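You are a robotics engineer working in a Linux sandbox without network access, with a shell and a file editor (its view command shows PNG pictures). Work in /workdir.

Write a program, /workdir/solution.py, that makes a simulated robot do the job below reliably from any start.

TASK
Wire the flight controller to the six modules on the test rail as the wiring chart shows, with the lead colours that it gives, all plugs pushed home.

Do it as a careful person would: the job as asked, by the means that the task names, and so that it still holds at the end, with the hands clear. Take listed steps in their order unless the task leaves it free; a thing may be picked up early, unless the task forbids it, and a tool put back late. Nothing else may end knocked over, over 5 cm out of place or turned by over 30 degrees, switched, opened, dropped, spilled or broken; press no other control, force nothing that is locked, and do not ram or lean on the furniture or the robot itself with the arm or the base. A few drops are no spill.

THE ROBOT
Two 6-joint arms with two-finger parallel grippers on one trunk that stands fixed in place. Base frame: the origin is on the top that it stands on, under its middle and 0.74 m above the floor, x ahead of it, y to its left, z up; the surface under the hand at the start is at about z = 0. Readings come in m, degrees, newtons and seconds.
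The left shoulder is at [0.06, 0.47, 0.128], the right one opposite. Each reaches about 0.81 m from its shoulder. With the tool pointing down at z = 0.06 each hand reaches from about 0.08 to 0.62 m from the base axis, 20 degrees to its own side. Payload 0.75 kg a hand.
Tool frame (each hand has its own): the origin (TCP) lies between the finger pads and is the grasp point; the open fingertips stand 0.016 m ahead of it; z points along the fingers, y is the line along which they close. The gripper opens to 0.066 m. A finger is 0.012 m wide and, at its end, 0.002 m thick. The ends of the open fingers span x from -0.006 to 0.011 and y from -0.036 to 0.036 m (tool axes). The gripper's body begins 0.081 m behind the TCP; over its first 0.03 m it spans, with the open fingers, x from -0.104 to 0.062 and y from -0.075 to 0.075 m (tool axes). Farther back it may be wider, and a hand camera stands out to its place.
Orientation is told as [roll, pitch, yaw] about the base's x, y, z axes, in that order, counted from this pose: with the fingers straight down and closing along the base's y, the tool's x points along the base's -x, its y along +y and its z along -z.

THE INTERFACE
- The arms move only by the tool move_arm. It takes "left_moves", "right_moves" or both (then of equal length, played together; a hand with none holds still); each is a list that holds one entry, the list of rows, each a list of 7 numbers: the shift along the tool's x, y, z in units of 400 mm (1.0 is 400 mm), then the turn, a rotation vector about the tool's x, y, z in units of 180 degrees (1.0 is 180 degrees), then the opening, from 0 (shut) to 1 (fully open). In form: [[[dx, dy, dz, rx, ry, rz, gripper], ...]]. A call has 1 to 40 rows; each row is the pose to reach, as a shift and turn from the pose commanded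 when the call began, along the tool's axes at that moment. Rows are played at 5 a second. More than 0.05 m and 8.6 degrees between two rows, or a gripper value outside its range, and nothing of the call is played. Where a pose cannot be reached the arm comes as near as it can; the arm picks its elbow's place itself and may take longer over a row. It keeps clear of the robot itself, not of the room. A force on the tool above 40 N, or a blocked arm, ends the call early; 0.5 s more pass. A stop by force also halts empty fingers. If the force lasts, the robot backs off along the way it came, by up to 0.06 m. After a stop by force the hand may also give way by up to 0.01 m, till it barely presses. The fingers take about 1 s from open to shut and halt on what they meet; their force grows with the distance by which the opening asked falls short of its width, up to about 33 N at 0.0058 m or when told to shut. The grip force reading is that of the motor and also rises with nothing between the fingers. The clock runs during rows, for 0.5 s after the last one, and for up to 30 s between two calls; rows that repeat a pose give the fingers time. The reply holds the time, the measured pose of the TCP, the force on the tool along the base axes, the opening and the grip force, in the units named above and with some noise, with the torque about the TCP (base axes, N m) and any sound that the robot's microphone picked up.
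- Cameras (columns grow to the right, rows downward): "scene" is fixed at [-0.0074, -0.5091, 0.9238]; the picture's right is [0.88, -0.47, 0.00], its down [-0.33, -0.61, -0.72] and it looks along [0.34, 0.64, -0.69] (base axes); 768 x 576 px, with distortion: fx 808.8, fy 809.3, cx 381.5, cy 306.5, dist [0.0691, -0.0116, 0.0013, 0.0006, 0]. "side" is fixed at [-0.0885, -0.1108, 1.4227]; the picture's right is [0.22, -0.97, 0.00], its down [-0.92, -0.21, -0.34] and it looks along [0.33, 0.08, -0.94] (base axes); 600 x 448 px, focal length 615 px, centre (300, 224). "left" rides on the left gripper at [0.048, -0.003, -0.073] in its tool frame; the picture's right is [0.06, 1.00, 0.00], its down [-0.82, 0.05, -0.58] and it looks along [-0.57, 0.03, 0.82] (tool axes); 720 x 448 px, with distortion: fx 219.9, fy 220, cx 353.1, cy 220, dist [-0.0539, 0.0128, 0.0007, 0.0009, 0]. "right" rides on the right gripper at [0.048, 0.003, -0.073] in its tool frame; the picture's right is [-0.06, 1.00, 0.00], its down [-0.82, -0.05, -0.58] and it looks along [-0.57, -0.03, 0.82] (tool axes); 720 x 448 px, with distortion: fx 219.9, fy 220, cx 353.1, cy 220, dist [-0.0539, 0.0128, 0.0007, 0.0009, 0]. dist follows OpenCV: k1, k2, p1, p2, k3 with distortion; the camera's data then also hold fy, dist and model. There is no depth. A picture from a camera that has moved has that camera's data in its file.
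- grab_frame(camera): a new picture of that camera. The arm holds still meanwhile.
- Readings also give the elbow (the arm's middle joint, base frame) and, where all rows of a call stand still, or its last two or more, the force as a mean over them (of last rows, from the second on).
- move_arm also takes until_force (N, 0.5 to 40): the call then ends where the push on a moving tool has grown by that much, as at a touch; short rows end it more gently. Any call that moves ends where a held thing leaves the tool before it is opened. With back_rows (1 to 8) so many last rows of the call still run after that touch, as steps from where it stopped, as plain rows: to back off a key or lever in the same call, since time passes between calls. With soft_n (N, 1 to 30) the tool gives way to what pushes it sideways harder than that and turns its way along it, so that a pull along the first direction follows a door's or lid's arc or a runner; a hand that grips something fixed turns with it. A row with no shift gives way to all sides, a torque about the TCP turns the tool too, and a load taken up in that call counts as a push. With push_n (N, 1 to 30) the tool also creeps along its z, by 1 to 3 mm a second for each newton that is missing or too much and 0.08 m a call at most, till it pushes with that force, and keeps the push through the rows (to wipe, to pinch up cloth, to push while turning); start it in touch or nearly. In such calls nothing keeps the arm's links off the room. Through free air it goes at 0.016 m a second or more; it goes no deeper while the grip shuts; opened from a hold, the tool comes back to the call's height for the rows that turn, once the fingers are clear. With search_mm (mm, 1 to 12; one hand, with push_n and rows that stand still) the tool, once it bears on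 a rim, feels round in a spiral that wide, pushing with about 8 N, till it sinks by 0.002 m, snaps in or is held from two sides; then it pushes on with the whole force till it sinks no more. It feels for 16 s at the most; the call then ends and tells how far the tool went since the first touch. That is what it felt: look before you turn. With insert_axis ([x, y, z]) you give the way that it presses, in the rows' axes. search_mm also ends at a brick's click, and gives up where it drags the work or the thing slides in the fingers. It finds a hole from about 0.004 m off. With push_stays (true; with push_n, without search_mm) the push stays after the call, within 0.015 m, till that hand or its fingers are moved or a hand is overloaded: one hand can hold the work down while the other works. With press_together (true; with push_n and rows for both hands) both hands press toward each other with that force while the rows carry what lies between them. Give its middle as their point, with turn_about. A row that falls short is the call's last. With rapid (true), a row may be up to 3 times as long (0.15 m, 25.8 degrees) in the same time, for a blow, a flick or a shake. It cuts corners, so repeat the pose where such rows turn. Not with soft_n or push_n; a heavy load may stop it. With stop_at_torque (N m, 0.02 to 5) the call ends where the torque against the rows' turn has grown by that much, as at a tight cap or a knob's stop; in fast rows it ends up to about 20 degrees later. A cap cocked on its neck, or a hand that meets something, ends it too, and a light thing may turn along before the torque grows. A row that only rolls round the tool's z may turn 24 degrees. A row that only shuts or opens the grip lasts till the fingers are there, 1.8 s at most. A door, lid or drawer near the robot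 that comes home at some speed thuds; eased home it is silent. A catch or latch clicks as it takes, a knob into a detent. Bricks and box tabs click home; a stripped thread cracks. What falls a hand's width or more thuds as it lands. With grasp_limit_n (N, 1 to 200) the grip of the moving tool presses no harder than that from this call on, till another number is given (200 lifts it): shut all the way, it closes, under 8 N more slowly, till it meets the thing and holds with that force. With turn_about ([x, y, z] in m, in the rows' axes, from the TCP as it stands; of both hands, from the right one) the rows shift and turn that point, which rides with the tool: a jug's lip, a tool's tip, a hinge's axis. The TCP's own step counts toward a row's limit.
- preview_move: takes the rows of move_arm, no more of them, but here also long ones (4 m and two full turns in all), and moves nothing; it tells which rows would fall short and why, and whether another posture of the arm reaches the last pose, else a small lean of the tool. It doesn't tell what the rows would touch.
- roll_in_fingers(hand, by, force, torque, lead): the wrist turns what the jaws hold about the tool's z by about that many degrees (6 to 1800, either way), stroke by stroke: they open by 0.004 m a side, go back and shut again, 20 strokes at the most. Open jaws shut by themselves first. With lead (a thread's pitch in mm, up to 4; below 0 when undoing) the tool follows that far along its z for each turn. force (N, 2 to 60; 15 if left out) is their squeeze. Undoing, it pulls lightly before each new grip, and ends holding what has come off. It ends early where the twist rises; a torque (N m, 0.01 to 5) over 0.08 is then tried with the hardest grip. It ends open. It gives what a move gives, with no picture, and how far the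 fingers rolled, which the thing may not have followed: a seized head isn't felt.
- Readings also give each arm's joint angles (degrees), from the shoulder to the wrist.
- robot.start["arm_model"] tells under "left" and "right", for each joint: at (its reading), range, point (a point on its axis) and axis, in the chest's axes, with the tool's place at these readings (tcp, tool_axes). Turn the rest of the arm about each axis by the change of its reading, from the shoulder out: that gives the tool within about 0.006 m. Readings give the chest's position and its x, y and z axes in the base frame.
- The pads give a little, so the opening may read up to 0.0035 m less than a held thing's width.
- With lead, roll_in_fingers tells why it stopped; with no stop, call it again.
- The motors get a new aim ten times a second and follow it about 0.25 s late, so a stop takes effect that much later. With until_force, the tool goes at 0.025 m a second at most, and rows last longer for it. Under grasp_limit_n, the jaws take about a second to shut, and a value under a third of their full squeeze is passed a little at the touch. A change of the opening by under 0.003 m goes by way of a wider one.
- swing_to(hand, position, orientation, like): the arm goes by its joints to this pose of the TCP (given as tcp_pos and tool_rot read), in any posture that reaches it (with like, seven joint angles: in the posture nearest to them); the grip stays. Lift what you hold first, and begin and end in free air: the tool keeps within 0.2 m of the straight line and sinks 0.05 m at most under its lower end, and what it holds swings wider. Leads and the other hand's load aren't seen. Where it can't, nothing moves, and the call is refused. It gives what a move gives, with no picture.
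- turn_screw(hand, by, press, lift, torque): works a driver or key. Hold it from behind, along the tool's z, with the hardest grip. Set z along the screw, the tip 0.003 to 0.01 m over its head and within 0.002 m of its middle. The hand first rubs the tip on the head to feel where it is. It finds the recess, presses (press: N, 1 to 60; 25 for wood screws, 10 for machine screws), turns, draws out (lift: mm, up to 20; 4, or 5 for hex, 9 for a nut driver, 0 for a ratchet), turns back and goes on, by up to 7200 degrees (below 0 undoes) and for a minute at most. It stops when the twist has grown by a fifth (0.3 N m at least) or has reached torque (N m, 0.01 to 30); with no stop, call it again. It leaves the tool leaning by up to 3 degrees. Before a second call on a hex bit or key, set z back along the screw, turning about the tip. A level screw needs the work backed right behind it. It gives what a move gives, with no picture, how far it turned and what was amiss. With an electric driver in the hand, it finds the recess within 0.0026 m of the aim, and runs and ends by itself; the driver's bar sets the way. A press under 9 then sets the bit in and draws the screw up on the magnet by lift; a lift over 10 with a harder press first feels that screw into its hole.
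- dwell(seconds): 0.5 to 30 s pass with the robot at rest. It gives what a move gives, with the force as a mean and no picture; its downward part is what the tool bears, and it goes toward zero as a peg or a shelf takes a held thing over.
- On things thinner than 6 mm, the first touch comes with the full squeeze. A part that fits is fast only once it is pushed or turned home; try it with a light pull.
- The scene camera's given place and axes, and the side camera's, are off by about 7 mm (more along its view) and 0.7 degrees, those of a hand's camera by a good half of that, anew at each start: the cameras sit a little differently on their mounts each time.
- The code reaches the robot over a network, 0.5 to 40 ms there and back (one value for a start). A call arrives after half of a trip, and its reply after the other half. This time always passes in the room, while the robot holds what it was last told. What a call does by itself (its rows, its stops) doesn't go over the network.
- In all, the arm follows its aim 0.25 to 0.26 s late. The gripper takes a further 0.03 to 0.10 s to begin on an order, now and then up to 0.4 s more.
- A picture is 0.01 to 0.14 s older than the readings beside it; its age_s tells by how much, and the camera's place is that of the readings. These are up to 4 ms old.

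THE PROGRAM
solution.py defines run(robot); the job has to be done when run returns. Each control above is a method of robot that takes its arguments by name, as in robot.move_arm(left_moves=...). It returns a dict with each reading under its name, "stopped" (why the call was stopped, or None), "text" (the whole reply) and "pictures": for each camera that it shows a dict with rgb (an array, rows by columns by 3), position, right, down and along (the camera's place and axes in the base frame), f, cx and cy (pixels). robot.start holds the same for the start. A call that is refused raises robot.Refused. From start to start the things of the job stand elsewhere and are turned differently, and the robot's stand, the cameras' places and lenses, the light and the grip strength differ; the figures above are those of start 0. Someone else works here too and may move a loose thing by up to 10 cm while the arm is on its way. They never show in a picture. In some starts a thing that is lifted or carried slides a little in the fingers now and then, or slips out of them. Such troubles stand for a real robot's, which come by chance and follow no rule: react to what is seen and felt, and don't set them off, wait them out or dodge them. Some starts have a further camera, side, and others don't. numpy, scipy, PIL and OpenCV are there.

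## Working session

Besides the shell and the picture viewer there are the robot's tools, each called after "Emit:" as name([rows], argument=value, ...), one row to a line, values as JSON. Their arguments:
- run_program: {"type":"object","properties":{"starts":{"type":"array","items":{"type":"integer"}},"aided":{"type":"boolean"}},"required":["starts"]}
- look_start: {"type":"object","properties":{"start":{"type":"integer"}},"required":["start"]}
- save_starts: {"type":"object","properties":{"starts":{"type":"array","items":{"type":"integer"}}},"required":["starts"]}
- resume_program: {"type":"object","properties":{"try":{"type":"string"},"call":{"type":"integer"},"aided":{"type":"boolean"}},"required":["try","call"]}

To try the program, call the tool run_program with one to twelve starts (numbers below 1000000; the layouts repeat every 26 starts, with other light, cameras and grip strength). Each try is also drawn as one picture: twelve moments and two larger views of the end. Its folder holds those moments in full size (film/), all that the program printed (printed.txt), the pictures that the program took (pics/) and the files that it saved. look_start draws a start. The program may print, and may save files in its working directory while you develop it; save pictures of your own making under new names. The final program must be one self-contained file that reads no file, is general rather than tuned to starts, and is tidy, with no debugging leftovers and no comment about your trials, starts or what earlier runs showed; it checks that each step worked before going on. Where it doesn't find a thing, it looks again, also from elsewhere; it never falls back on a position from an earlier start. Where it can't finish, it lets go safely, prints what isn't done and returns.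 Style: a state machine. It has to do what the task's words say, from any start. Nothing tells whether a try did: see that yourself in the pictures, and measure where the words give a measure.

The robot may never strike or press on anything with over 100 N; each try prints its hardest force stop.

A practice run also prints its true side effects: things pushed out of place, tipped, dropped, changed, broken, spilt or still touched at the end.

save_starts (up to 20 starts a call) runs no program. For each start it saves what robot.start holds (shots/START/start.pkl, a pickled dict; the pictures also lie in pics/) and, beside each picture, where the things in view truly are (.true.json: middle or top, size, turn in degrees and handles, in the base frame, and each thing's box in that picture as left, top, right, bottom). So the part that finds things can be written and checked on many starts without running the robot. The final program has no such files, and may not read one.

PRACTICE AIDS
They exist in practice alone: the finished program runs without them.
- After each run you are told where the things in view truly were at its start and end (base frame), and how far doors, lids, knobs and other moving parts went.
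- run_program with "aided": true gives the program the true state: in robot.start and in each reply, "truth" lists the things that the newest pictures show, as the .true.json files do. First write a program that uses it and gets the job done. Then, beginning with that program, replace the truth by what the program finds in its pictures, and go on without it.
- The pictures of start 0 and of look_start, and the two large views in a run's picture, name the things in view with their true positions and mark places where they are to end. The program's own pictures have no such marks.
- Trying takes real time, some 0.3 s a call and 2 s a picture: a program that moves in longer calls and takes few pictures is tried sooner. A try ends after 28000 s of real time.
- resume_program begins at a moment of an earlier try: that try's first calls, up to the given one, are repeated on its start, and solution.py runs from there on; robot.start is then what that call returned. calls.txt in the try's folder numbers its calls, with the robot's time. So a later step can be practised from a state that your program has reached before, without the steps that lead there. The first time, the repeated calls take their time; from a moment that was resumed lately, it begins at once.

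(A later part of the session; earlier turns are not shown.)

```bash
cd /workdir; cat src/77*
```

```text
# --------------------------------------------------------------------------- what to do next

# A plug is taken to a socket, or with direct false to a better place; a cable is lifted by a pinch and laid down anew.
Take = namedtuple("Take", "lead arm plug socket tilt direct")
Pinch = namedtuple("Pinch", "cost place tilt yaw heading hang tips")
Hoist = namedtuple("Hoist", "lead arm pinch place heading")


def map_cells(points):
    return np.clip(np.round((MAP_CORNER - points[..., :2]) / MAP_STEP), 0, np.subtract(MAP_SHAPE, 1)).astype(np.int32)


def gaps_from(points, filled=False):
    """A map of the bench that tells the distance from some points, or from their hull (below 0 within it)."""
    free, cells = np.ones(MAP_SHAPE, np.uint8), map_cells(points)
    if filled:
        cv2.fillConvexPoly(free, cv2.convexHull(cells[:, ::-1].copy()), 0)
    free[tuple(cells.T)] = 0
    return MAP_STEP * (cv2.distanceTransform(free, cv2.DIST_L2, 5) - filled * cv2.distanceTransform(1 - free, cv2.DIST_L2, 5))


def least_gap(gaps, points):
    return gaps[tuple(map_cells(points).T)].min()


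def apart(points, place):
    return np.linalg.norm(points - place[:2], axis=-1)


class Places:
    """The ways to lay something on the bench, each with its tip at a point and turned to a heading."""

    def __init__(self, outline, headings):
        x, y, heading = (axis.ravel() for axis in np.meshgrid(np.arange(-0.30, -0.03, 0.0125), np.arange(-0.30, 0.31, 0.0125), headings))
        tip = np.c_[x, y]
        points = tip[:, None] + outline[:, :1] * towards(heading)[:, None] + outline[:, 1:] * towards(heading + 90)[:, None]
        fits = on_bench(points + (0.012, 0)).all(1) & on_bench(points).all(1)
        self.tip, self.heading, self.points = tip[fits], heading[fits], points[fits]
        self.ahead, self.left = towards(self.heading), towards(self.heading + 90)
        self.cells = map_cells(self.points) @ np.array([MAP_SHAPE[1], 1], np.int32)

    def at(self, back, left=0.0):
        return self.tip - back * self.ahead + left * self.left

    def crowding(self, gaps, margin):
        """0 where it keeps that margin, 1 where it touches, more where it overlaps."""
        near = ramp(gaps, margin, 0.002).astype(np.float32).ravel()[self.cells]
        return near.max(1) + 2 * near.mean(1)


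LEAD_PLACES = Places(np.array([(x, y) for x in np.linspace(0, -0.165, 12) for y in (-0.036, 0, 0.036)]
                              + [(-0.18, -0.022), (-0.19, 0), (-0.18, 0.022)]), range(-60, 61, 15))
PLUG_PLACES = Places(np.array([(x, y) for x in (-0.005, -0.017, -0.029) for y in (-0.012, 0, 0.012)] + [(-0.04, 0)]), range(-105, 106, 15))


def hoist_path(hoist):
    """The hand's poses to peel a pinched cable off the bench, to carry it, and to lay it down."""
    arm, pinch, place = hoist.arm, hoist.pinch, hoist.place
    swing, ahead, top = hoist.heading - pinch.heading, towards(hoist.heading) * pinch.hang, pinch.hang + 0.03
    if len(hoist.lead.open) == 2 and abs(swing) > 120:
        swing -= np.copysign(180, swing)

    def hand(point, height, share):
        return arm.leaned(fingers_at((*point, height), 0, pinch.yaw + share * swing))

    over = pinch.place + 0.75 * (pinch.tips - pinch.place)
    over[0] = min(over[0], -0.04)
    over += (arm.shoulder[:2] - over) * max(1 - HAND_RANGE / apart(over, arm.shoulder), 0)
    return ([hand(pinch.place + along * (over - pinch.place), up * top, 0) for along, up in ((0.2, 0.27), (0.63, 0.6), (1, 1))],
            [hand((over + place + 0.9 * ahead) / 2, top, 0.5), hand(place + 0.9 * ahead, top, 1)],
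            [hand(place + along * ahead, up * pinch.hang + 0.005, 1) for along, up in ((0.85, 0.9), (0.53, 0.68), (0.18, 0.32), (0, 0))])


class Planner:
    """Picks the next step. A lead is wired only once the room that it sweeps is free of the other loose ones."""

    def __init__(self, arms, leads, record):
        self.arms, self.record, self.all_leads = arms, record, leads
        self.leads = [lead for lead in leads if len(lead.points)]
        self.loose = [lead for lead in self.leads if len(lead.open) == 2]
        self.wired = [lead for lead in self.leads if len(lead.open) < 2]
        self.gaps = {lead: gaps_from(lead.points) for lead in self.leads}
        self.crowding = {lead: LEAD_PLACES.crowding(self.gaps[lead], 0.02 if lead in self.loose else 0.035) for lead in self.leads}
        self.loops = {lead: LEAD_PLACES.crowding(gaps_from(lead.loop(), True), 0.025) for lead in self.leads if lead.open}
        self.pinch, self.unreadiness = functools.cache(self.pinch), functools.cache(self.unreadiness)
        self.hoist_to, self.hardship = functools.cache(self.hoist_to), functools.cache(self.hardship)

    def near_robot(self, hands):
        return sum(ramp(apart(hands, place), radius + 0.125, radius + 0.1) for place, radius in posts(self.arms))

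    def remoteness(self, socket, hands):
        """0 where a hand that gets to this socket has an easy reach, 1 where none reaches."""
        arms = [arm for arm in self.arms if arm.stretch(grasp_on(seated(socket), TILTS[-1])) < MOST_STRETCH]
        return ramp(np.min([apart(hands, arm.shoulder) for arm in arms or self.arms], 0), HAND_RANGE - 0.055, HAND_RANGE - 0.015)

    # -- single plugs

    def other_plugs(self, plug=None):
        return [end for lead in self.leads for end in lead.ends if end is not plug]

    def take(self, lead, plug, socket):
        """The best way to take a plug: straight to its socket if an arm can. None if no hand gets at it."""
        ways = []
        for arm, tilt in itertools.product(self.arms, TILTS):
            hand = grasp_on(plug, tilt)
            stretch = arm.stretch(seated(socket) @ inverse(plug) @ hand)
            direct = stretch < MOST_STRETCH
            cost = (abs(tilt - 20) / 40 + 0.3 * (arm is not self.arms[0]) + 10 * max(arm.stretch(hand) - EASY_STRETCH, 0)
                    + (30 * max(stretch - EASY_STRETCH, 0) if direct else 5) + self.record.misfits[socket, arm.name, tilt])
            ways.append((cost, hand, Take(lead, arm, plug, socket, tilt, direct)))
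        for _, hand, take in sorted(ways, key=lambda way: way[0]):
            if abs(heading_of(plug)) < 160 and take.arm.reaches(hand) and has_room(self.arms, hand, PLUG_OPENING, self.other_plugs(plug)):
                return take
        return None

    def takes(self, lead):
        """How to take each of a lead's loose plugs, in the best order. None if the lead has to be laid down anew."""
        if len(lead.plugs) < len(lead.open) or lead.colour in self.record.awkward:
            return None
        plugs = lead.plugs[::-1] if len(lead.open) == 2 and lead.winding() < 0 else lead.plugs
        takes = [self.take(lead, plug, socket) for plug, socket in zip(plugs, lead.open)]
        if None in takes:
            return None
        if len(takes) == 2:
            outward = [side * (SOCKET_Y[take.socket] - take.plug[1, 3]) for side, take in zip((1, -1), takes)]
            costs = [abs(way) + 10 * max(-0.02 - way, 0) + 0.3 * (not take.direct) for way, take in zip(outward, takes)]
            takes = takes[::-1] if costs[1] < costs[0] else takes
        return takes

    def plug_costs(self, lead, plug, socket, arm):
        """What speaks against each place for a plug of this lead, to be laid there by this arm."""
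        places, twins = PLUG_PLACES, [end for end in lead.ends if end is not plug]
        cost = 2 * sum(places.crowding(self.gaps[other], 0.018) for other in self.leads if other is not lead)
        cost += 2 * apart(places.tip, seated(socket)[:, 3]) + np.abs(places.heading) / 150
        for twin in twins[:1]:
            half = lead.course[:CABLE_STEPS // 3] if twin is lead.ends[0] else lead.course[-CABLE_STEPS // 3:]
            slack = places.at(2 * TIP) - boot_of(twin)[:2]
            needed = np.linalg.norm(slack, axis=1) + 0.0004 * np.abs(wrapped(bearing(slack) - places.heading)) + 0.045
            cost += places.crowding(gaps_from(np.r_[half, plug_points(twin)]), 0.02) + 10 * ramp(needed, CABLE_LENGTH - 0.02, CABLE_LENGTH)
        hands = places.at(TIP + 0.06)
        return (cost + 5 * self.remoteness(socket, hands) + 10 * ramp(apart(hands, arm.shoulder), HAND_RANGE - 0.045, HAND_RANGE)
                + 10 * self.near_robot(places.at(TIP)))

    def plug_places(self, take):
        """The poses in which to lay down a plug that doesn't go straight to its socket, the best first."""
        order = np.argsort(self.plug_costs(take.lead, take.plug, take.socket, take.arm))[:40]
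        return [pose(euler(0, 0, PLUG_PLACES.heading[k]), (*PLUG_PLACES.at(TIP)[k], BODY_HALF[2])) for k in order]

    # -- whole leads

    def pinch(self, lead, arm):
        """Where this arm can pinch a cable, clear of the others: a loose lead at its middle, else near its loose end."""
        whole, way = len(lead.open) == 2, 1 if lead.plugs else -1
        course, showing, steps = lead.course[::way], lead.showing[::way], np.arange(len(lead.course))
        if len(course) < 8:
            return None
        best = 6 if not whole else CABLE_STEPS // 2 if len(lead.ends) == 1 and way == 1 else len(course) // 2
        around = np.concatenate([np.zeros((0, 2)), *map(plug_points, lead.ends)] + [other.points for other in self.leads if other is not lead])
        gaps = np.minimum(distances(course, around), (cdist(course, course) + (np.abs(steps[:, None] - steps) < 7)).min(1))
        costs = (np.abs(steps - best) / 8 + 4 * ramp(gaps, 0.018, 0.007) + 2 * ramp(showing, 0.25, 0.05)
                 + 3 * (cdist(course, self.record.missed) < 0.015).sum(1) + 4 * self.near_robot(course))
        usable = (gaps > 0.005) & (showing > 0.05) & (apart(course, arm.shoulder) < HAND_RANGE + 0.07) & (steps > 2) & (steps < len(course) - (3 if whole else 16))
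        for k in np.argsort(costs)[usable[np.argsort(costs)]][:20]:
            heading = bearing(course[k - 2] - course[k + 2])
            tips = (course[0] + course[-1]) / 2 if whole else course[0]
            hang = min(CABLE_STEP * (CABLE_STEPS // 2 + abs(k - best)) + 0.022 if whole else CABLE_STEP * k + 2 * TIP, 0.23)
            waist = bearing(course[k] - arm.shoulder[:2])
            wrist = wrapped(2 * (heading - waist)) / 2
            for tilt, yaw in itertools.product((0, 14, -14, 25, -25), (waist + wrist, waist + wrist - np.copysign(180, wrist))):
                hand = fingers_at((*course[k], PINCH_Z), tilt, yaw)
                if abs(yaw - waist) < 125 and abs(yaw) < 150 and has_room(self.arms, hand, CABLE_OPENING, self.other_plugs()) and arm.reaches(hand):
                    if whole:
                        heading += 90 * np.sign(wrapped(bearing(tips - course[k]) - heading))
                    cost = costs[k] / 4 + abs(tilt) / 60 + 0.2 * (arm is not self.arms[0])
                    return Pinch(cost, course[k], tilt, yaw, wrapped(heading), hang, tips)
        return None

    def hardship(self, lead, arm, places):
        """What speaks against each place as the hand's way to it goes."""
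        pinch = self.pinch(lead, arm)
        return (pinch.cost + 20 * self.near_robot(places.at(pinch.hang))
                + 20 * ramp(apart(places.at(0.1 * pinch.hang), arm.shoulder), HAND_RANGE, HAND_RANGE + 0.015))

    def hoist_to(self, lead, arm, places, k):
        """The step that lifts a lead to one of the places; None if the arm doesn't reach all the way."""
        pinch = self.pinch(lead, arm)
        hoist = Hoist(lead, arm, pinch, places.at(pinch.hang)[k], places.heading[k])
        peel, carry, lay = hoist_path(hoist)
        return hoist if arm.reaches(peel[-1], *carry, lay[-1]) else None

    def best_hoist(self, lead, places, costs):
        """The cheapest place to which a lead can be lifted, by costs for each arm: (cost, its number, the step), or None."""
        ways = []
        for arm in self.arms:
            if self.pinch(lead, arm):
                total = costs(arm) + self.hardship(lead, arm, places)
                ways += [(total[k], k, arm) for k in np.argsort(total)[:40]]
        for cost, k, arm in sorted(ways, key=lambda way: way[0]):
            if self.hoist_to(lead, arm, places, k):
                return cost, k, self.hoist_to(lead, arm, places, k)
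        return None

    def new_place(self, lead, costs):
        costs = costs + 4 * sum(self.crowding[other] for other in self.wired)
        return self.best_hoist(lead, LEAD_PLACES, lambda arm: costs)

    def unreadiness(self, lead):
        """For each place of a lead, the steps that it would still need before it could be wired from there."""
        places, (left, right) = LEAD_PLACES, SOCKET_Y[lead.sockets]
        steps = np.maximum(ramp(places.tip[:, 1], left, left + 0.03), ramp(places.tip[:, 1], right, right - 0.03))
        steps = np.maximum(steps, ramp(places.tip[:, 0], -0.23, -0.26))
        for socket, side in zip(lead.sockets, (0.03, -0.03)):
            steps = np.maximum(steps, 0.8 * self.remoteness(socket, places.at(TIP + 0.06, side)))
        return steps + np.abs(places.heading) / 200 + apart(places.tip, np.array([0, (left + right) / 2]))

    def lies_ready(self, lead):
        left, right = SOCKET_Y[lead.sockets]
        return (right - 0.04 < np.mean([plug[1, 3] for plug in lead.plugs]) < left + 0.04 and abs(lead.winding()) == 1
                and all(abs(heading_of(plug)) < 85 and plug[0, 3] > -0.31 for plug in lead.plugs)
                and (lead.colour in self.record.on_top or all(least_gap(self.gaps[other], lead.points) > 0.004 for other in self.wired)))

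    def clear_room(self, lead, points):
        """The cost of lifting the other loose leads out of the room that this one sweeps from these points, and the steps."""
        room = gaps_from(np.concatenate([lead.loop(), points]), True)
        in_room, crowding = LEAD_PLACES.crowding(room, 0.025), {other: self.crowding[other] for other in self.loose}
        blocking = [other for other in self.loose if other is not lead and self.record.hoists[other.colour] < MOST_HOISTS
                    and least_gap(room, other.points) < 0.004]
        total, steps = 0.0, []
        while blocking:
            ways = [self.new_place(other, 4 * in_room + 3 * sum(crowding[each] for each in crowding if each is not other)
                                   + 0.7 * self.unreadiness(other) + 0.15 * sum(self.loops[each] for each in self.loops if each is not other))
                    for other in blocking]
            if not any(ways):
                return total + 6 * len(blocking), steps
            cost, k, step = min(filter(None, ways), key=lambda way: way[0])
            total, crowding[step.lead] = total + 1 + cost, LEAD_PLACES.crowding(gaps_from(LEAD_PLACES.points[k]), 0.02)
            steps.append(step), blocking.remove(step.lead)
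        return total, steps

    def options(self, lead):
        """Ways to get a loose lead wired, as (cost, first step): from where it lies, or from a place before its sockets."""
        options, tired = [], self.record.hoists[lead.colour] >= MOST_HOISTS
        takes = self.takes(lead)
        if takes:
            cost, steps = self.clear_room(lead, lead.points)
            options.append((cost + sum(not take.direct for take in takes) + 30 * (not self.lies_ready(lead)), (steps + takes)[0]))
        if not (options and (tired or options[0][0] < 1.5)):
            way = self.new_place(lead, 3 * self.unreadiness(lead) + sum(self.crowding[other] for other in self.loose if other is not lead))
            if way:
                cost, steps = self.clear_room(lead, LEAD_PLACES.points[way[1]])
                under = [step for step in steps if least_gap(self.gaps[step.lead], LEAD_PLACES.points[way[1]]) < 0.012]
                options.append((1 + 0.3 * way[0] + cost + self.record.hoists[lead.colour], steps[0] if under else way[2]))
        return options

    def second_end(self, lead):
        """The next step for a lead with one plug home."""
        takes = self.takes(lead)
        if takes:
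            return takes[0]
        plug = lead.plugs[0] if lead.plugs else None
        way = self.best_hoist(lead, PLUG_PLACES, lambda arm: self.plug_costs(lead, plug, lead.open[0], arm))
        return way and way[2]

    def next_step(self, colours, current):
        """The next step for one of the leads of these colours, the current one if possible: (its colour, the step), or None."""
        for lead in self.wired:
            step = lead.open and lead.colour in colours and self.second_end(lead)
            if step:
                return lead.colour, step
        leads = [lead for lead in self.loose if lead.colour in colours]
        for group in ([lead for lead in leads if lead.colour == current], leads):
            options = [(cost - 15 * lead.loop()[:, 0].min(), lead.colour, step) for lead in group for cost, step in self.options(lead)]
            trace("note", "options", *[f"{colour} {cost:.1f} {type(step).__name__} {step.lead.colour};" for cost, colour, step in options])  #dev
            if options:
                return min(options, key=lambda option: option[0])[1:]
        return None


class Record:
    """What the work so far has taught."""

    def __init__(self):
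        self.hoists, self.setbacks, self.misfits = Counter(), Counter(), Counter()
        self.awkward, self.on_top, self.missed = set(), set(), np.zeros((0, 2))
```

```bash
cd /workdir; cat src/80*; cat dev.py; cat off.py; cat tl.py; cat sv.py
```

```text
# --------------------------------------------------------------------------- the job

OVERVIEWS = [(-0.05, 0.19, 0.16, -15, 0), (-0.07, -0.10, 0.15, -3, 0), (-0.17, -0.15, 0.16, -15, 0),
             (-0.25, -0.04, 0.17, -25, 0), (-0.15, 0.11, 0.17, -20, 0)]
WIDE_VIEWS = [(-0.14, 0.33, 0.17, -15, 0), (0.0, 0.30, 0.17, 0, 0), (-0.03, -0.15, 0.17, 20, -45), (-0.20, -0.24, 0.17, 10, -90)]
CHECK_VIEWS = [(-0.03, y, 0.075, 25, 0) if y > -0.15 else (-0.04, -0.185, 0.075, 30, -15) for y in SOCKET_Y]


class Job:
    """The state machine: each state is a method that returns the next one."""

    def __init__(self, robot):
        self.arms = self.left, self.right = Arm(robot, "left"), Arm(robot, "right")
        self.arm, self.wiring, self.home, self.record = self.left, {}, set(), Record()
        self.planner = self.current = self.step = self.plug = self.held = None
        self.steps, self.tries, self.crowded = 0, 0, False

    def run(self, state):
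        faults = 0
        while state:
            trace("state", self, state.__name__)  #dev
            try:
                state = state()
            except Exception as fault:
                print(f"The step '{state.__name__}' broke off: {fault!r}")
                trace("note", "FAULT", __import__("traceback").format_exc())  #dev
                faults += 1
                self.steps += MOST_STEPS * (faults > 3)
                state = self.recover if faults < 6 else self.report

    # -- helpers

    def rise(self, height=0.11):
        if self.arm.tool[2, 3] < height - 0.02:
            self.arm.move(shifted(self.arm.tool, (0, 0, height - self.arm.tool[2, 3])))

    def park(self):
        self.rise()
        self.arm.move(self.arm.frame @ view_pose(REST[self.arm.name]), grip=1.0, speed=0.24)

    def use(self, arm):
        if arm is not self.arm:
            self.park()
        self.arm = arm
        self.rise()

    def look_from(self, views):
        self.use(self.left)
        pictures = []
        for view in views:
            self.arm.move(view_pose(view), grip=1.0, speed=0.24, rest=1)
            pictures.append(self.arm.look())
        return pictures

    def plugged(self):
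        return [(colour, socket) for colour, sockets in self.wiring.items() for socket in sockets if socket in self.home]

    def verify(self, plugs):
        """Look closely at these plugs, which count as home, and strike off those that aren't."""
        plugs = sorted(plugs, key=lambda plug: -SOCKET_Y[plug[1]])
        pictures = self.look_from(dict.fromkeys(CHECK_VIEWS[socket] for _, socket in plugs))
        for colour, socket in plugs:
            views = [picture for picture in pictures if picture.shows(seated(socket)[:3, 3]) and agreement(picture, colour, seated(socket)) is not None]
            plug, score = fit_plug(best_views(views, seated(socket)), colour, seated(socket), SEATED_SPREAD)
            gap = seated(socket)[0, 3] - plug[0, 3]
            trace("note", "verify", colour, socket, len(views), round(gap * 1000, 1), round(score, 2))  #dev
            if views and (score < 0.3 or (score > 0.55 and gap > 0.0018)):
                print(f"{colour} lead: a plug is no longer home")
                self.home.remove(socket)

    def plan_with(self, pictures, margin=0.0):
        """Find the leads in these pictures and pick the next step."""
        plan = Plan(pictures, margin)
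        leads = [Lead(plan, colour, sockets, self.home) for colour, sockets in self.wiring.items()]
        self.planner = Planner(self.arms, leads, self.record)
        colours = [colour for colour in self.wiring if self.record.setbacks[colour] < MOST_SETBACKS]
        self.current, self.step = self.planner.next_step(colours, self.current) or (None, None)
        trace("step", self)  #dev

    def let_go(self):
        self.arm.fingers(0.022, rest=3)
        self.arm.move(self.arm.tool @ pose(place=(0, 0, -0.025)), speed=0.05)

    def setback(self, why):
        """Note that a step failed; a lead whose plugs keep failing is to be laid down anew."""
        colour = self.step.lead.colour
        print(f"{colour} lead: {why}")
        trace("note", "SETBACK", colour, why)  #dev
        self.record.setbacks[colour] += 1
        if self.record.setbacks[colour] % 3 == 0:
            self.record.awkward.add(colour)
        return self.scan

    def see_held(self):
        """Measure how the plug lies in the fingers. False if it doesn't show there as it should."""
        picture = self.arm.look()
        pitch = np.degrees(np.arctan2(self.held[2, 0], -self.held[0, 0]))
        starts = [picture.tool @ pose(euler(180, more - pitch, 180), self.held[:3, 3] * [1, 0, 1]) for more in (0, -12, 12)]
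        plug, score = max((fit_plug([picture], self.step.lead.colour, start, HELD_SPREAD) for start in starts), key=lambda fit: fit[1])
        trace("note", "held", show(inverse(picture.tool) @ plug), round(score, 2))  #dev
        if score > 0.5:
            self.held = inverse(picture.tool) @ plug
        return score > 0.55

    def allowance(self):
        """Where to aim from a socket's middle: the tip tends to sink, and to stray away from the shoulder."""
        away = seated(self.step.socket)[:3, 3] - self.arm.shoulder
        return np.array([0, -0.0008 * away[1] / np.linalg.norm(away), 0.0003])

    def hand_at(self, gap, up=0.0):
        """The hand's pose with the plug's tip so far before its socket."""
        return shifted(seated(self.step.socket, TIP - BODY_HALF[0] + gap), self.allowance() + (0, 0, up)) @ inverse(self.held)

    def can_insert(self):
        """Whether the plug, as it now lies in the fingers, can be pushed home."""
        if not self.see_held():
            return False
        hand = self.hand_at(BODY_HALF[0] - TIP)
        hand = shifted(hand, (-0.001, 0, 0))
        return (self.arm.stretch(hand) < MOST_STRETCH + 0.01 and abs(self.held[0, 3] - FINGER_END[0]) < 0.009
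                and has_room(self.arms, hand, 0.02, [seated(socket) for socket in self.home]))

    def tip_miss(self):
        return apply(self.arm.tool @ self.held, (TIP, 0, 0)) - (0, SOCKET_Y[self.step.socket], SOCKET_Z)

    # -- states: getting to know the bench

    def survey(self):
        self.park()
        for arm in (self.right, self.left):
            self.use(arm)
            if not any(find_rail(arm) for _ in range(3)):
                print(f"The {arm.name} hand's camera doesn't find the rail.")
                return self.finish
        return self.study_chart

    def study_chart(self):
        self.wiring = read_chart(self.left) or {}
        for _ in range(2):
            self.wiring = self.wiring or (find_rail(self.left) and read_chart(self.left)) or {}
        if not self.wiring:
            print("The wiring chart can't be read.")
        return self.scan if self.wiring else self.finish

    def scan(self):
        self.steps += 1
        if len(self.home) == len(SOCKET_Y) or self.steps > MOST_STEPS:
            return self.check
        pictures = self.look_from(OVERVIEWS)
        popped = [arm.has_heard("pop") for arm in self.arms]
        scores = [max([agreement(picture, colour, seated(socket)) or 0 for picture in best_views(pictures, seated(socket))], default=0)
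                  for colour, socket in self.plugged()]
        trace("note", "seated", np.round(scores, 2), popped)  #dev
        self.verify([plug for plug, score in zip(self.plugged(), scores) if score < 0.3 or any(popped)])
        self.plan_with(pictures)
        if self.step is None or any(lead.open and not len(lead.points) for lead in self.planner.all_leads):
            self.plan_with(pictures + self.look_from(WIDE_VIEWS), 0.1)
        if self.step is None:
            self.steps, self.record = self.steps + 10, Record()
            return self.scan
        self.use(self.step.arm)
        return self.pinch if isinstance(self.step, Hoist) else self.inspect

    # -- states: laying a lead down anew

    def pinch(self):
        arm, pinch = self.arm, self.step.pinch
        place = pinch.place

        def hand(height):
            return fingers_at((*place, PINCH_Z + height), pinch.tilt, pinch.yaw)

        arm.move(hand(0.10), hand(0.03), grip=CABLE_OPENING / FULL_OPENING, rest=1)
        for height in (0.02, 0.015):
            aside = cable_aside(arm.look(), self.step.lead.colour, place, pinch.yaw)
            place = place + (aside or 0) * towards(pinch.yaw + 90)
            arm.creep(hand(height))
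            if abs(aside or 0) < 0.003:
                break
        if aside is not None:
            arm.creep(hand(0.008)) and arm.creep(hand(0), free=False) and arm.ease()
            arm.fingers(0, rest=5, squeeze=CABLE_SQUEEZE)
            arm.look()  #dev
            if 0.001 < arm.opening < 0.004:
                return self.hoist
            self.let_go()
        self.record.missed = np.r_[self.record.missed, [pinch.place]]
        return self.setback("its cable isn't where it was" if aside is None else "the fingers didn't get its cable alone")

    def hoist(self):
        arm, colour = self.arm, self.step.lead.colour
        peel, carry, lay = hoist_path(self.step)
        done = arm.move(*peel, speed=0.08) and arm.move(*carry, speed=0.1, rest=4) and arm.move(*lay, speed=0.06)
        if not done and arm.opening > 0.001:
            arm.move(shifted(arm.tool, (min(-0.08 - arm.tool[0, 3], 0), 0, 0.04 - arm.tool[2, 3])), speed=0.06)
        self.let_go()
        self.record.hoists[colour] += 1
        self.record.awkward.discard(colour)
        self.record.on_top.add(colour)
        return self.scan if done else self.setback("its cable slipped or caught while it was lifted")

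    # -- states: plugging in

    def inspect(self):
        arm, take, colour = self.arm, self.step, self.step.lead.colour
        hand, back = grasp_on(take.plug, take.tilt), -0.015 * take.plug[:3, 0] * [1, 1, 0]
        arm.move(shifted(hand, (0, 0, 0.10)), shifted(hand, back + (0, 0, 0.06)), grip=PLUG_OPENING / FULL_OPENING, rest=1)
        pictures = [arm.look()]
        fits = [fit_plug(pictures, colour, take.plug @ pose(euler(roll, 0, 0)), LOOSE_SPREAD, (0.006, 0.004, 0.002, 0.001, 0.001))
                for roll in (0, 90)]
        trace("note", "near", *[f"{show(plug)} {score:.2f};" for plug, score in fits])  #dev
        plug, score = fits[int(fits[1][1] > fits[0][1] + 0.03)]
        if score < 0.5:
            return self.setback("its plug isn't where it was")
        arm.move(shifted(grasp_on(plug, take.tilt), (0, 0, 0.024)), speed=0.08, rest=1)
        pictures.append(arm.look())
        plug, score = fit_plug(pictures, colour, plug, LOOSE_SPREAD)
        self.plug = upright(plug)
        trace("note", "close", show(self.plug), round(score, 2))  #dev
        if abs(roll_of(plug)) > 35 or cable_over(pictures[0], colour, self.plug):
            self.record.awkward.add(colour)
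            return self.setback("its plug lies on its side or under a cable")
        self.crowded = self.plug[2, 3] < 0.009 and cable_beside(pictures[0], self.plug)
        return self.grasp

    def grasp(self):
        arm, take = self.arm, self.step
        hand = grasp_on(self.plug, take.tilt, 0.004 if self.crowded else 0.0013)
        for height in (0.017, 0.011, 0.005, 0.001):
            arm.creep(shifted(hand, (0, 0, height)))
        if not arm.settle(hand, 0.001, 2) and np.linalg.norm(arm.miss(hand)[:3]) > 0.0045:
            arm.look()  #dev
            return self.setback("the fingers didn't get down beside its plug")
        arm.fingers(0, rest=4)
        self.held = inverse(arm.tool) @ self.plug
        if not 0.0118 < arm.opening < 0.0148:
            arm.look()  #dev
            self.let_go()
            return self.setback("the fingers didn't get its plug squarely")
        if in_socket(self.plug):
            arm.move(shifted(arm.tool, (-0.02, 0, 0)), speed=0.04)
        if not arm.move(shifted(arm.tool, (0, 0, 0.045)), speed=0.06):
            return self.drop_off
        self.tries = 0
        return self.carry if take.direct and not self.crowded and self.can_insert() else self.lay_down

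    def carry(self):
        arm = self.arm
        if not (arm.move(self.hand_at(0.04, 0.035), self.hand_at(0.034), speed=0.12) and arm.creep(self.hand_at(0.026))):
            return self.drop_off
        return self.align if self.can_insert() else self.drop_off

    def align(self):
        arm = self.arm
        for leeway in (0.0009, 0.001, 0.0011, 0.0013):
            if not all(arm.creep(self.hand_at(gap), slack=0.0012) for gap in (0.019, 0.014, 0.010, 0.0065, 0.003)):
                break
            trace("note", "tip", (self.tip_miss() * 1000).round(1))  #dev
            if np.abs(self.tip_miss() - self.allowance())[1:].max() < leeway:
                return self.insert
            arm.move(self.hand_at(0.028), speed=0.05)
        return self.withdraw

    def insert(self):
        arm = self.arm
        arm.has_heard("snap")
        arm.creep(self.hand_at(-0.001), slack=0.0012, free=False)
        trace("note", "touch", (self.tip_miss() * 1000).round(1))  #dev
        if np.abs(self.tip_miss()[1:]).max() < 0.0019:
            arm.play([arm.aim], rest=1, push_n=15, search_mm=3, insert_axis=arm.tool[0, :3].tolist())
        trace("note", "in", self.step.socket, arm.name, self.step.tilt, (self.tip_miss() * 1000).round(1), "snap" in arm.heard)  #dev
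        if not arm.has_heard("snap"):
            arm.look()  #dev
            self.record.misfits[self.step.socket, arm.name, self.step.tilt] += 0.2
            return self.withdraw
        self.home.add(self.step.socket)
        self.record.on_top.clear()
        self.let_go()
        return self.scan

    def withdraw(self):
        self.tries += 1
        self.arm.move(shifted(self.arm.tool, (-0.026 - self.tip_miss()[0], 0, 0)), speed=0.04)
        return self.align if self.tries < 5 and self.can_insert() else self.drop_off

    def drop_off(self):
        """The plug can't go in as it is held, or has left the fingers."""
        self.setback("its plug didn't go in" if self.arm.opening > 0.004 else "its plug slipped from the fingers")
        return self.lay_down

    def lay_down(self):
        arm, take = self.arm, self.step
        hands = (grasp_on(place, take.tilt) for place in self.planner.plug_places(take))
        hand = next((hand for hand in hands if has_room(self.arms, hand, PLUG_OPENING, self.planner.other_plugs(take.plug)) and arm.reaches(hand)),
                    shifted(grasp_on(self.plug, take.tilt), (-0.04 * in_socket(self.plug), 0, 0)))
        lowest = apply(hand @ self.held, np.r_[PARTS["shell"], PARTS["body"]])[:, 2].min()
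        hand = shifted(hand, (0, 0, max(0.001, 0.001 - lowest)))
        if arm.opening > 0.004:
            lifted = shifted(arm.tool, (0, 0, max(0.06 - arm.tool[2, 3], 0)))
            arm.move(lifted, shifted(hand, (0, 0, 0.04)), shifted(hand, (0, 0, 0.008)), speed=0.1) and arm.creep(hand, free=False)
        self.let_go()
        return self.scan

    # -- states: the end

    def recover(self):
        """After a refused move or another fault."""
        self.arm.renew_aim()
        self.let_go()
        return self.scan if self.wiring else self.finish

    def check(self):
        self.verify(self.plugged())
        return self.finish if len(self.home) == len(SOCKET_Y) or self.steps > MOST_STEPS else self.scan

    def finish(self):
        self.park()
        return self.report

    def report(self):
        missing = [colour for colour in LEADS if not self.home.issuperset(self.wiring.get(colour, [None]))]
        print(f"Not wired: the {', '.join(missing)} lead(s)." if missing else "All six leads are wired.")
        trace("note", "END", self.steps, dict(self.record.hoists), dict(self.record.setbacks))  #dev


def run(robot):
    job = Job(robot)
    job.run(job.survey)


# ---- dev only
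import pickle, time, os
np.set_printoptions(suppress=True, linewidth=200)
_LOG = []; _T0 = time.time()
def show(T): return f"{(T[:3,3]*1000).round(1)} {Rotation.from_matrix(T[:3,:3]).as_euler('xyz',degrees=True).round(1)}"
def trace(kind, *a):
    if not _LOG: _LOG.extend([open('log.txt', 'w') if not os.environ.get('OFFLINE') else None, 0, 0])
    f = _LOG[0]
    if f is None:
        if kind == 'note': print(*a)
        return
    if kind == 'state':
        job, name = a
        f.write(f'== {name} call {_LOG[1]} t {time.time() - _T0:.0f}\n')
        if name in ('scan', 'check'): keep(f'{_LOG[1]:04d}_{name}', job)
    elif kind == 'move':
        arm = a[0]; _LOG[1] += 1; t = arm.tool
        r = Rotation.from_matrix(t[:3, :3] @ FINGERS_DOWN).as_euler('xyz', degrees=True)
        extra = ' | '.join(l for l in arm.text.split('\n') if not l.startswith(('left', 'right', 'chest', 'time_s')))
        extra = extra.replace('; the commanded pose is now the measured one', '')
        a = (a[0], a[1], {k: v for k, v in a[2].items() if k != 'insert_axis'})
        f.write(f"{_LOG[1]} mv {arm.name[0]} n{a[1]} {(t[:3, 3] * 1000).round(1)} {r.round(1)} e{(difference(arm.aim, arm.reading)[:3] * 1000).round(1)} F{arm.force} op{arm.opening*1000:.1f} sq{arm.squeeze} {a[2] or ''} {extra}\n")
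    elif kind == 'picture':
        p = a[0]; _LOG[1] += 1; _LOG[2] += 1
        os.makedirs('pk', exist_ok=True)
        d = dict(p.__dict__); d.update(arm=p.arm.name, errors=p.arm.errors, frame=p.arm.frame, white=p.arm.white, mat=p.arm.mat, clear=None, clear_inside=None, rgb=cv2.imencode('.png', p.rgb)[1])
        pickle.dump(d, open(f'pk/{_LOG[1]:04d}.pkl', 'wb'))
        f.write(f"{_LOG[1]} pic {p.arm.name}\n")
    elif kind == 'lead':
        with open('leads.txt', 'a') as g: g.write(a[0].name[0] + ' ' + ' '.join(f'{v:.3f}' for v in np.degrees(np.r_[a[0].joints, a[1], a[2]])) + '\n')
    elif kind == 'step':
        job = a[0]; s = job.step
        d = dict(leads=[(l.colour, l.course, l.ends) for l in job.planner.all_leads], text='none')
        if isinstance(s, Take): d.update(text=f'{job.current}: take {s.lead.colour} {s.socket} {s.arm.name[0]} {s.tilt} {"" if s.direct else "relay"}', marks=[s.plug[:2, 3], seated(s.socket)[:2, 3]])
        if isinstance(s, Hoist): d.update(text=f'{job.current}: lift {s.lead.colour} {s.arm.name[0]} yaw {s.pinch.yaw:.0f} to {s.heading}', marks=[s.pinch.place, s.place, s.place + s.pinch.hang * towards(s.heading)])
        f.write(f"# step {d['text']} {np.round(np.array(d.get('marks', [])) * 1000).astype(int).tolist()}\n")
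        os.makedirs('steps', exist_ok=True); pickle.dump(d, open(f'steps/{_LOG[1]:04d}.pkl', 'wb'))
    elif kind == 'call':
        _LOG[1] += 1
    else:
        f.write('# ' + ' '.join(map(str, a)) + '\n')
    f.flush()


def keep(name, *things):
    """state for resume_program"""
    import copy, io
    class P(pickle.Pickler):
        def persistent_id(self, o):
            if hasattr(o, 'move_arm') and not isinstance(o, type): return 'robot'
            if isinstance(o, (Planner, Take, Hoist)): return 'none'
        def reducer_override(self, o):
            if isinstance(o, type) and o.__name__ in globals() and globals()[o.__name__] is o: return eval, (f'__import__("builtins")._G["{o.__name__}"]',)
            if isinstance(o, Picture):
                d = dict(o.__dict__); d.update(rgb=np.zeros((448, 720, 3), 'u1')[:1, :1], layers=None, features=None, clear=None, clear_inside=None)
                return object.__new__, (Picture,), d
            return NotImplemented
    os.makedirs('state', exist_ok=True)
    P(open(f'state/{name}.pkl', 'wb')).dump(things)
def recall(robot, path):
    import builtins; builtins._G = globals()
    class U(pickle.Unpickler):
        def persistent_load(self, pid): return robot if pid == 'robot' else None
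    return U(open(path, 'rb')).load()
def revive(robot, path):
    """a fresh Job with what a kept one knew"""
    old = recall(robot, path)[0]; job = Job(robot)
    for new, was in ((job.left, old.left), (job.right, old.right)):
        for k in ('errors', 'frame', 'way', 'white', 'mat', 'room', 'grip'): setattr(new, k, getattr(was, k))
        if 'move_arm' in dir(robot): new.read(robot.start)
    job.arm = job.left if old.arm is old.left else job.right
    for k in ('wiring', 'home', 'record', 'current'):
        if hasattr(old, k) and hasattr(job, k): setattr(job, k, getattr(old, k))
    job.home = set(job.home)
    return job
import os; os.environ['OFFLINE']='1'
from sol import *
import types, glob, sys, re
def fake(st):
    return types.SimpleNamespace(start=pickle.load(open(f'/workdir/shots/{st}/start.pkl','rb')))
def from_log(arm,l):
    arm.reading=pose(l['R'],l['p']); arm.joints=arm.solve(arm.reading,np.radians(l['q'])[arm.used])[0]; arm.opening=l['op']
    return Picture(arm,l['pic'])
_A={}
def load(path):
    """a traced picture, with the calibration that it had"""
    d=pickle.load(open(path,'rb')); import copy
    if d['arm'] not in _A: _A[d['arm']]=Arm(fake(0),d['arm'])
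    arm=copy.copy(_A[d['arm']]); arm.errors=d['errors']; arm.frame=d['frame']; arm.white=d['white']; arm.mat=d['mat']
    p=Picture.__new__(Picture); p.__dict__.update(d); p.arm=arm; p.rgb=cv2.imdecode(d['rgb'],1); p.refresh()
    return p
COL=dict(red=(255,0,0),orange=(255,130,0),yellow=(255,255,0),green=(0,255,0),blue=(0,80,255),purple=(170,0,255),white=(255,255,255),black=(0,255,255))
def classes(p):
    L=shades(p); return np.clip(sum(L[k][...,None]*np.array(COL[k]) for k in L),0,255).astype('u1')
def cal_arm(st):
    log=pickle.load(open(f'runs/005_start{st}/log.pkl','rb')); L=Arm(fake(st),'left'); c=pickle.load(open(f'tmp/cal{st}.pkl','rb')); L.errors,L.frame=c[:2]
    L.survey=[from_log(L,l) for l in log if l['arm']=='left']; learn_colours(L); return L,log
def save(name,rows):
    cv2.imwrite(f'/workdir/tmp/{name}.png',np.vstack([np.hstack(r) for r in rows])[...,::-1])
def draw(p,plug,im,col=(255,255,0),S=1,o=(0,0)):
    for sh in outlines(p,plug):
        if sh.part!='stub': cv2.polylines(im,[np.round(((sh.pixels-o+0.5)*S-0.5)*16).astype('i4')],True,col,1,cv2.LINE_AA,4)
def zoom(p,plug,S=4,w=64,h=64,cl=False,more=(),edges=None):
    c=p.project(plug[:3,3]); o=np.round(c-[w/2,h/2]).astype(int)
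    src=classes(p) if cl else (255*(p.rgb/255.)**0.7).astype('u1')
    im=cv2.resize(cv2.getRectSubPix(src,(w,h),(o[0]+(w-1)/2,o[1]+(h-1)/2)),None,fx=S,fy=S,interpolation=cv2.INTER_CUBIC)
    draw(p,plug,im,(255,0,255),S,o)
    if edges:
        for e,wt in zip(*plug_edges(p,edges,plug,2)[2:]):
            if wt>0.1: cv2.circle(im,tuple(np.round(((e-o+0.5)*S-0.5)*16).astype(int).tolist()),16,(0,int(255*wt),0),-1,cv2.LINE_AA,4)
    for m in more: draw(p,m,im,(0,255,255),S,o)
    return np.ascontiguousarray(im[::-1,::-1])
def show(T): return f"{(T[:3,3]*1000).round(1)} {Rotation.from_matrix(T[:3,:3]).as_euler('xyz',degrees=True).round(1)}"
def crop(p,x0,y0,x1,y1,S=3,g=0.7):
    im=(255*(p.rgb[y0:y1,x0:x1]/255.)**g).astype('u1')
    return np.ascontiguousarray(cv2.resize(im,None,fx=S,fy=S,interpolation=cv2.INTER_CUBIC)[::-1,::-1])
def pks(run): return sorted(glob.glob(f'/workdir/runs/{run:03d}_*/pk/*.pkl'))
def rundir(run,st=None): return glob.glob(f'/workdir/runs/{run:03d}_start{"*" if st is None else st}')[0]
def pk(run,st,n): return load(f'{rundir(run,st)}/pk/{n:04d}.pkl')
def states(run,st):
    return [(l.split()[1],int(l.split()[3]),float(l.split()[5])) for l in open(rundir(run,st)+'/log.txt') if l.startswith('==')]
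def pics_after(run,st,call,n):
    fs=[f for f in sorted(glob.glob(rundir(run,st)+'/pk/*.pkl')) if int(f[-8:-4])>call][:n]
    return [load(f) for f in fs]
def top(pics,x0=0.05,x1=-0.25,y0=0.31,y1=-0.31,s=0.0013,z=0.005):
    pts=grid((x0,y0,z),(0,-s,0),(-s,0,0),int((y0-y1)/s),int((x0-x1)/s)); best=np.zeros(pts.shape[:2]); im=np.zeros(pts.shape,'u1')
    for p in pics:
        d=pts-p.pose[:3,3]; q=(p.sample(p.clear,pts)>0.99)*p.pose[2,3]/np.linalg.norm(d,axis=2)**2
        m=q>best; im[m]=p.sample(p.rgb,pts)[m]; best[m]=q[m]
    return (255*(im/255.)**0.8).astype('u1')
def label(im,t):
    im=np.ascontiguousarray(im); cv2.putText(im,str(t),(3,14),0,0.5,(255,255,0),1); return im
def sheet(name,ims,cols):
    ims=list(ims)
    while len(ims)%cols: ims.append(ims[0]*0)
    save(name,[ims[k:k+cols] for k in range(0,len(ims),cols)])
WIRING=dict(white=(0,9),yellow=(1,7),red=(2,11),green=(3,8),blue=(4,6),orange=(5,10))
def draw_leads(im,leads,x0=0.05,y0=0.33,s=0.0012):
    im=np.ascontiguousarray(im)
    px=lambda p: np.round((np.array([x0,y0])-np.asarray(p)[...,:2])[...,::-1]/s*16).astype('i4')
    for L in leads:
        for q in L.course: cv2.circle(im,px(q).tolist(),12,(0,0,0),-1,cv2.LINE_AA,4)
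        for e in L.ends: cv2.polylines(im,[px(apply(e,[(-.01,-.007,0),(.01,-.007,0),(.02,0,0),(.01,.007,0),(-.01,.007,0)]))],True,(255,0,255),1,cv2.LINE_AA,4)
    return im
"""tl.py RUN ST [from to]: timeline"""
import sys,re,glob
d=glob.glob(f'/workdir/runs/{int(sys.argv[1]):03d}_start{sys.argv[2]}')[0]
lo,hi=(int(sys.argv[3]),int(sys.argv[4])) if len(sys.argv)>3 else (0,1e9)
out=[];call=0;t=0;last=None
for l in open(d+'/log.txt'):
    l=l.rstrip()
    if l.startswith('== '):
        w=l.split(); call=int(w[3]); t=w[5]
        if w[1]=='scan': out.append([call,f'{call}/{t}s'])
        elif out and w[1] in('lay_down','check','finish'): out[-1].append(w[1])
        state=w[1]; continue
    if not out: continue
    o=out[-1]
    if l.startswith('# step'):
        if o[-1].endswith(')'): o.pop(); o.append('W')
        o.append('('+re.sub(r'\], \[',' ',l[7:]).replace('[[','@').replace(']]','').replace(', ',',')+')')
    elif l.startswith('# SETBACK'): o.append('!!'+l.split(' ',3)[3].replace("the fingers didn't get its",'bad').replace("its ",""))
    elif l.startswith('# in '): o.append('IN' if l.endswith('True') else 'miss'+l[l.index('['):l.index(']')+1].replace('  ',' '))
    elif l.startswith('# held'): 
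        if float(l.split()[-1])<0.85: o.append('h'+l.split()[-1])
    elif l.startswith('# over') and float(l.split()[-1])>0.03: o.append(l[2:])
    elif l.startswith('# beside') and int(l.split()[-1])>3: o.append(l[2:])
    elif l.startswith('# aside'): o.append('a'+','.join(l.split()[2:]))
    elif l.startswith('# tip'): o.append('t')
    elif l.startswith('# REFUSED'): o.append('REFUSED')
    elif l.startswith('# FAULT'): o.append('FAULT')
    elif l.startswith('# verify'):
        w=l.split()
        if float(w[-1])<0.7 or abs(float(w[-2]))>1.8: o.append('V'+','.join(w[2:]))
    elif ' mv ' in l:
        op=float(re.search(r'op(-?[\d.]+)',l)[1]); sq=float(re.search(r'sq(-?[\d.]+)',l)[1])
        if state in('pinch','grasp') and (sq>2 or op<3) and last is not None and last>14: o.append(f'op{op}/{sq:.0f}')
        if state=='hoist' and op<1.7 and last>=1.7: o.append(f'LOST{op}')
        last=op
        if 'pop' in l: o.append('POP')
        if 'left the tool' in l: o.append('SLIP')
        if 'passed its limit' in l or 'blocked' in l: o.append('FORCE')
        if 'thud' in l: o.append('thud')
for o in out:
    if lo<=o[0]<=hi: print(*o[1:])
"""sv.py RUN ST [first last | list]: bird's-eye of scans with the step"""
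from off import *
run,st=int(sys.argv[1]),int(sys.argv[2]); d=rundir(run,st)
scans=[c for n,c,t in states(run,st) if n=='scan']
if len(sys.argv)>3:
    scans=[c for c in scans if (int(sys.argv[3].split('-')[0])<=c<=int(sys.argv[3].split('-')[1]) if '-' in sys.argv[3] else str(c) in sys.argv[3].split(','))]
S=0.0019 if len(scans)>6 else 0.0012; steps=sorted(glob.glob(d+'/steps/*.pkl')); ims=[]
allscans=[c for n,c,t in states(run,st) if n=='scan']+[1e9]
for c in scans[:24]:
    nxt=min(x for x in allscans if x>c); mine=[f for f in steps if c<int(f[-8:-4])<nxt]
    if not mine: continue
    s=pickle.load(open(mine[-1],'rb')); x0,y0=0.03,0.35
    im=np.ascontiguousarray(top(pics_after(run,st,c,5),x0=x0,x1=-0.43,y0=y0,y1=-0.35,s=S))
    px=lambda p: np.round((np.array([x0,y0])-np.asarray(p)[...,:2])[...,::-1]/S*16).astype('i4')
    for col,course,ends in s['leads']:
        for q in course[::3]: cv2.circle(im,px(q).tolist(),10,(0,0,0),-1,cv2.LINE_AA,4)
        for e in ends:
            if e[2,3]<0.018: cv2.polylines(im,[px(apply(e,[(-.012,-.009,0),(.012,-.009,0),(.022,0,0),(.012,.009,0),(-.012,.009,0)]))],True,(255,0,255),1,cv2.LINE_AA,4)
    m=s.get('marks',[])
    if len(m): cv2.circle(im,px(m[0]).tolist(),int(16*0.014/S),(0,255,255),1,cv2.LINE_AA,4); cv2.line(im,px(m[-2]).tolist(),px(m[-1]).tolist(),(0,255,255),1,cv2.LINE_AA,4)
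    cv2.putText(im,f"{c} {s['text']}",(3,im.shape[0]-6),0,0.45,(255,255,0),1); ims.append(im)
sheet('a',ims,4 if len(scans)>6 else 2 if len(ims)<5 else 3)
```

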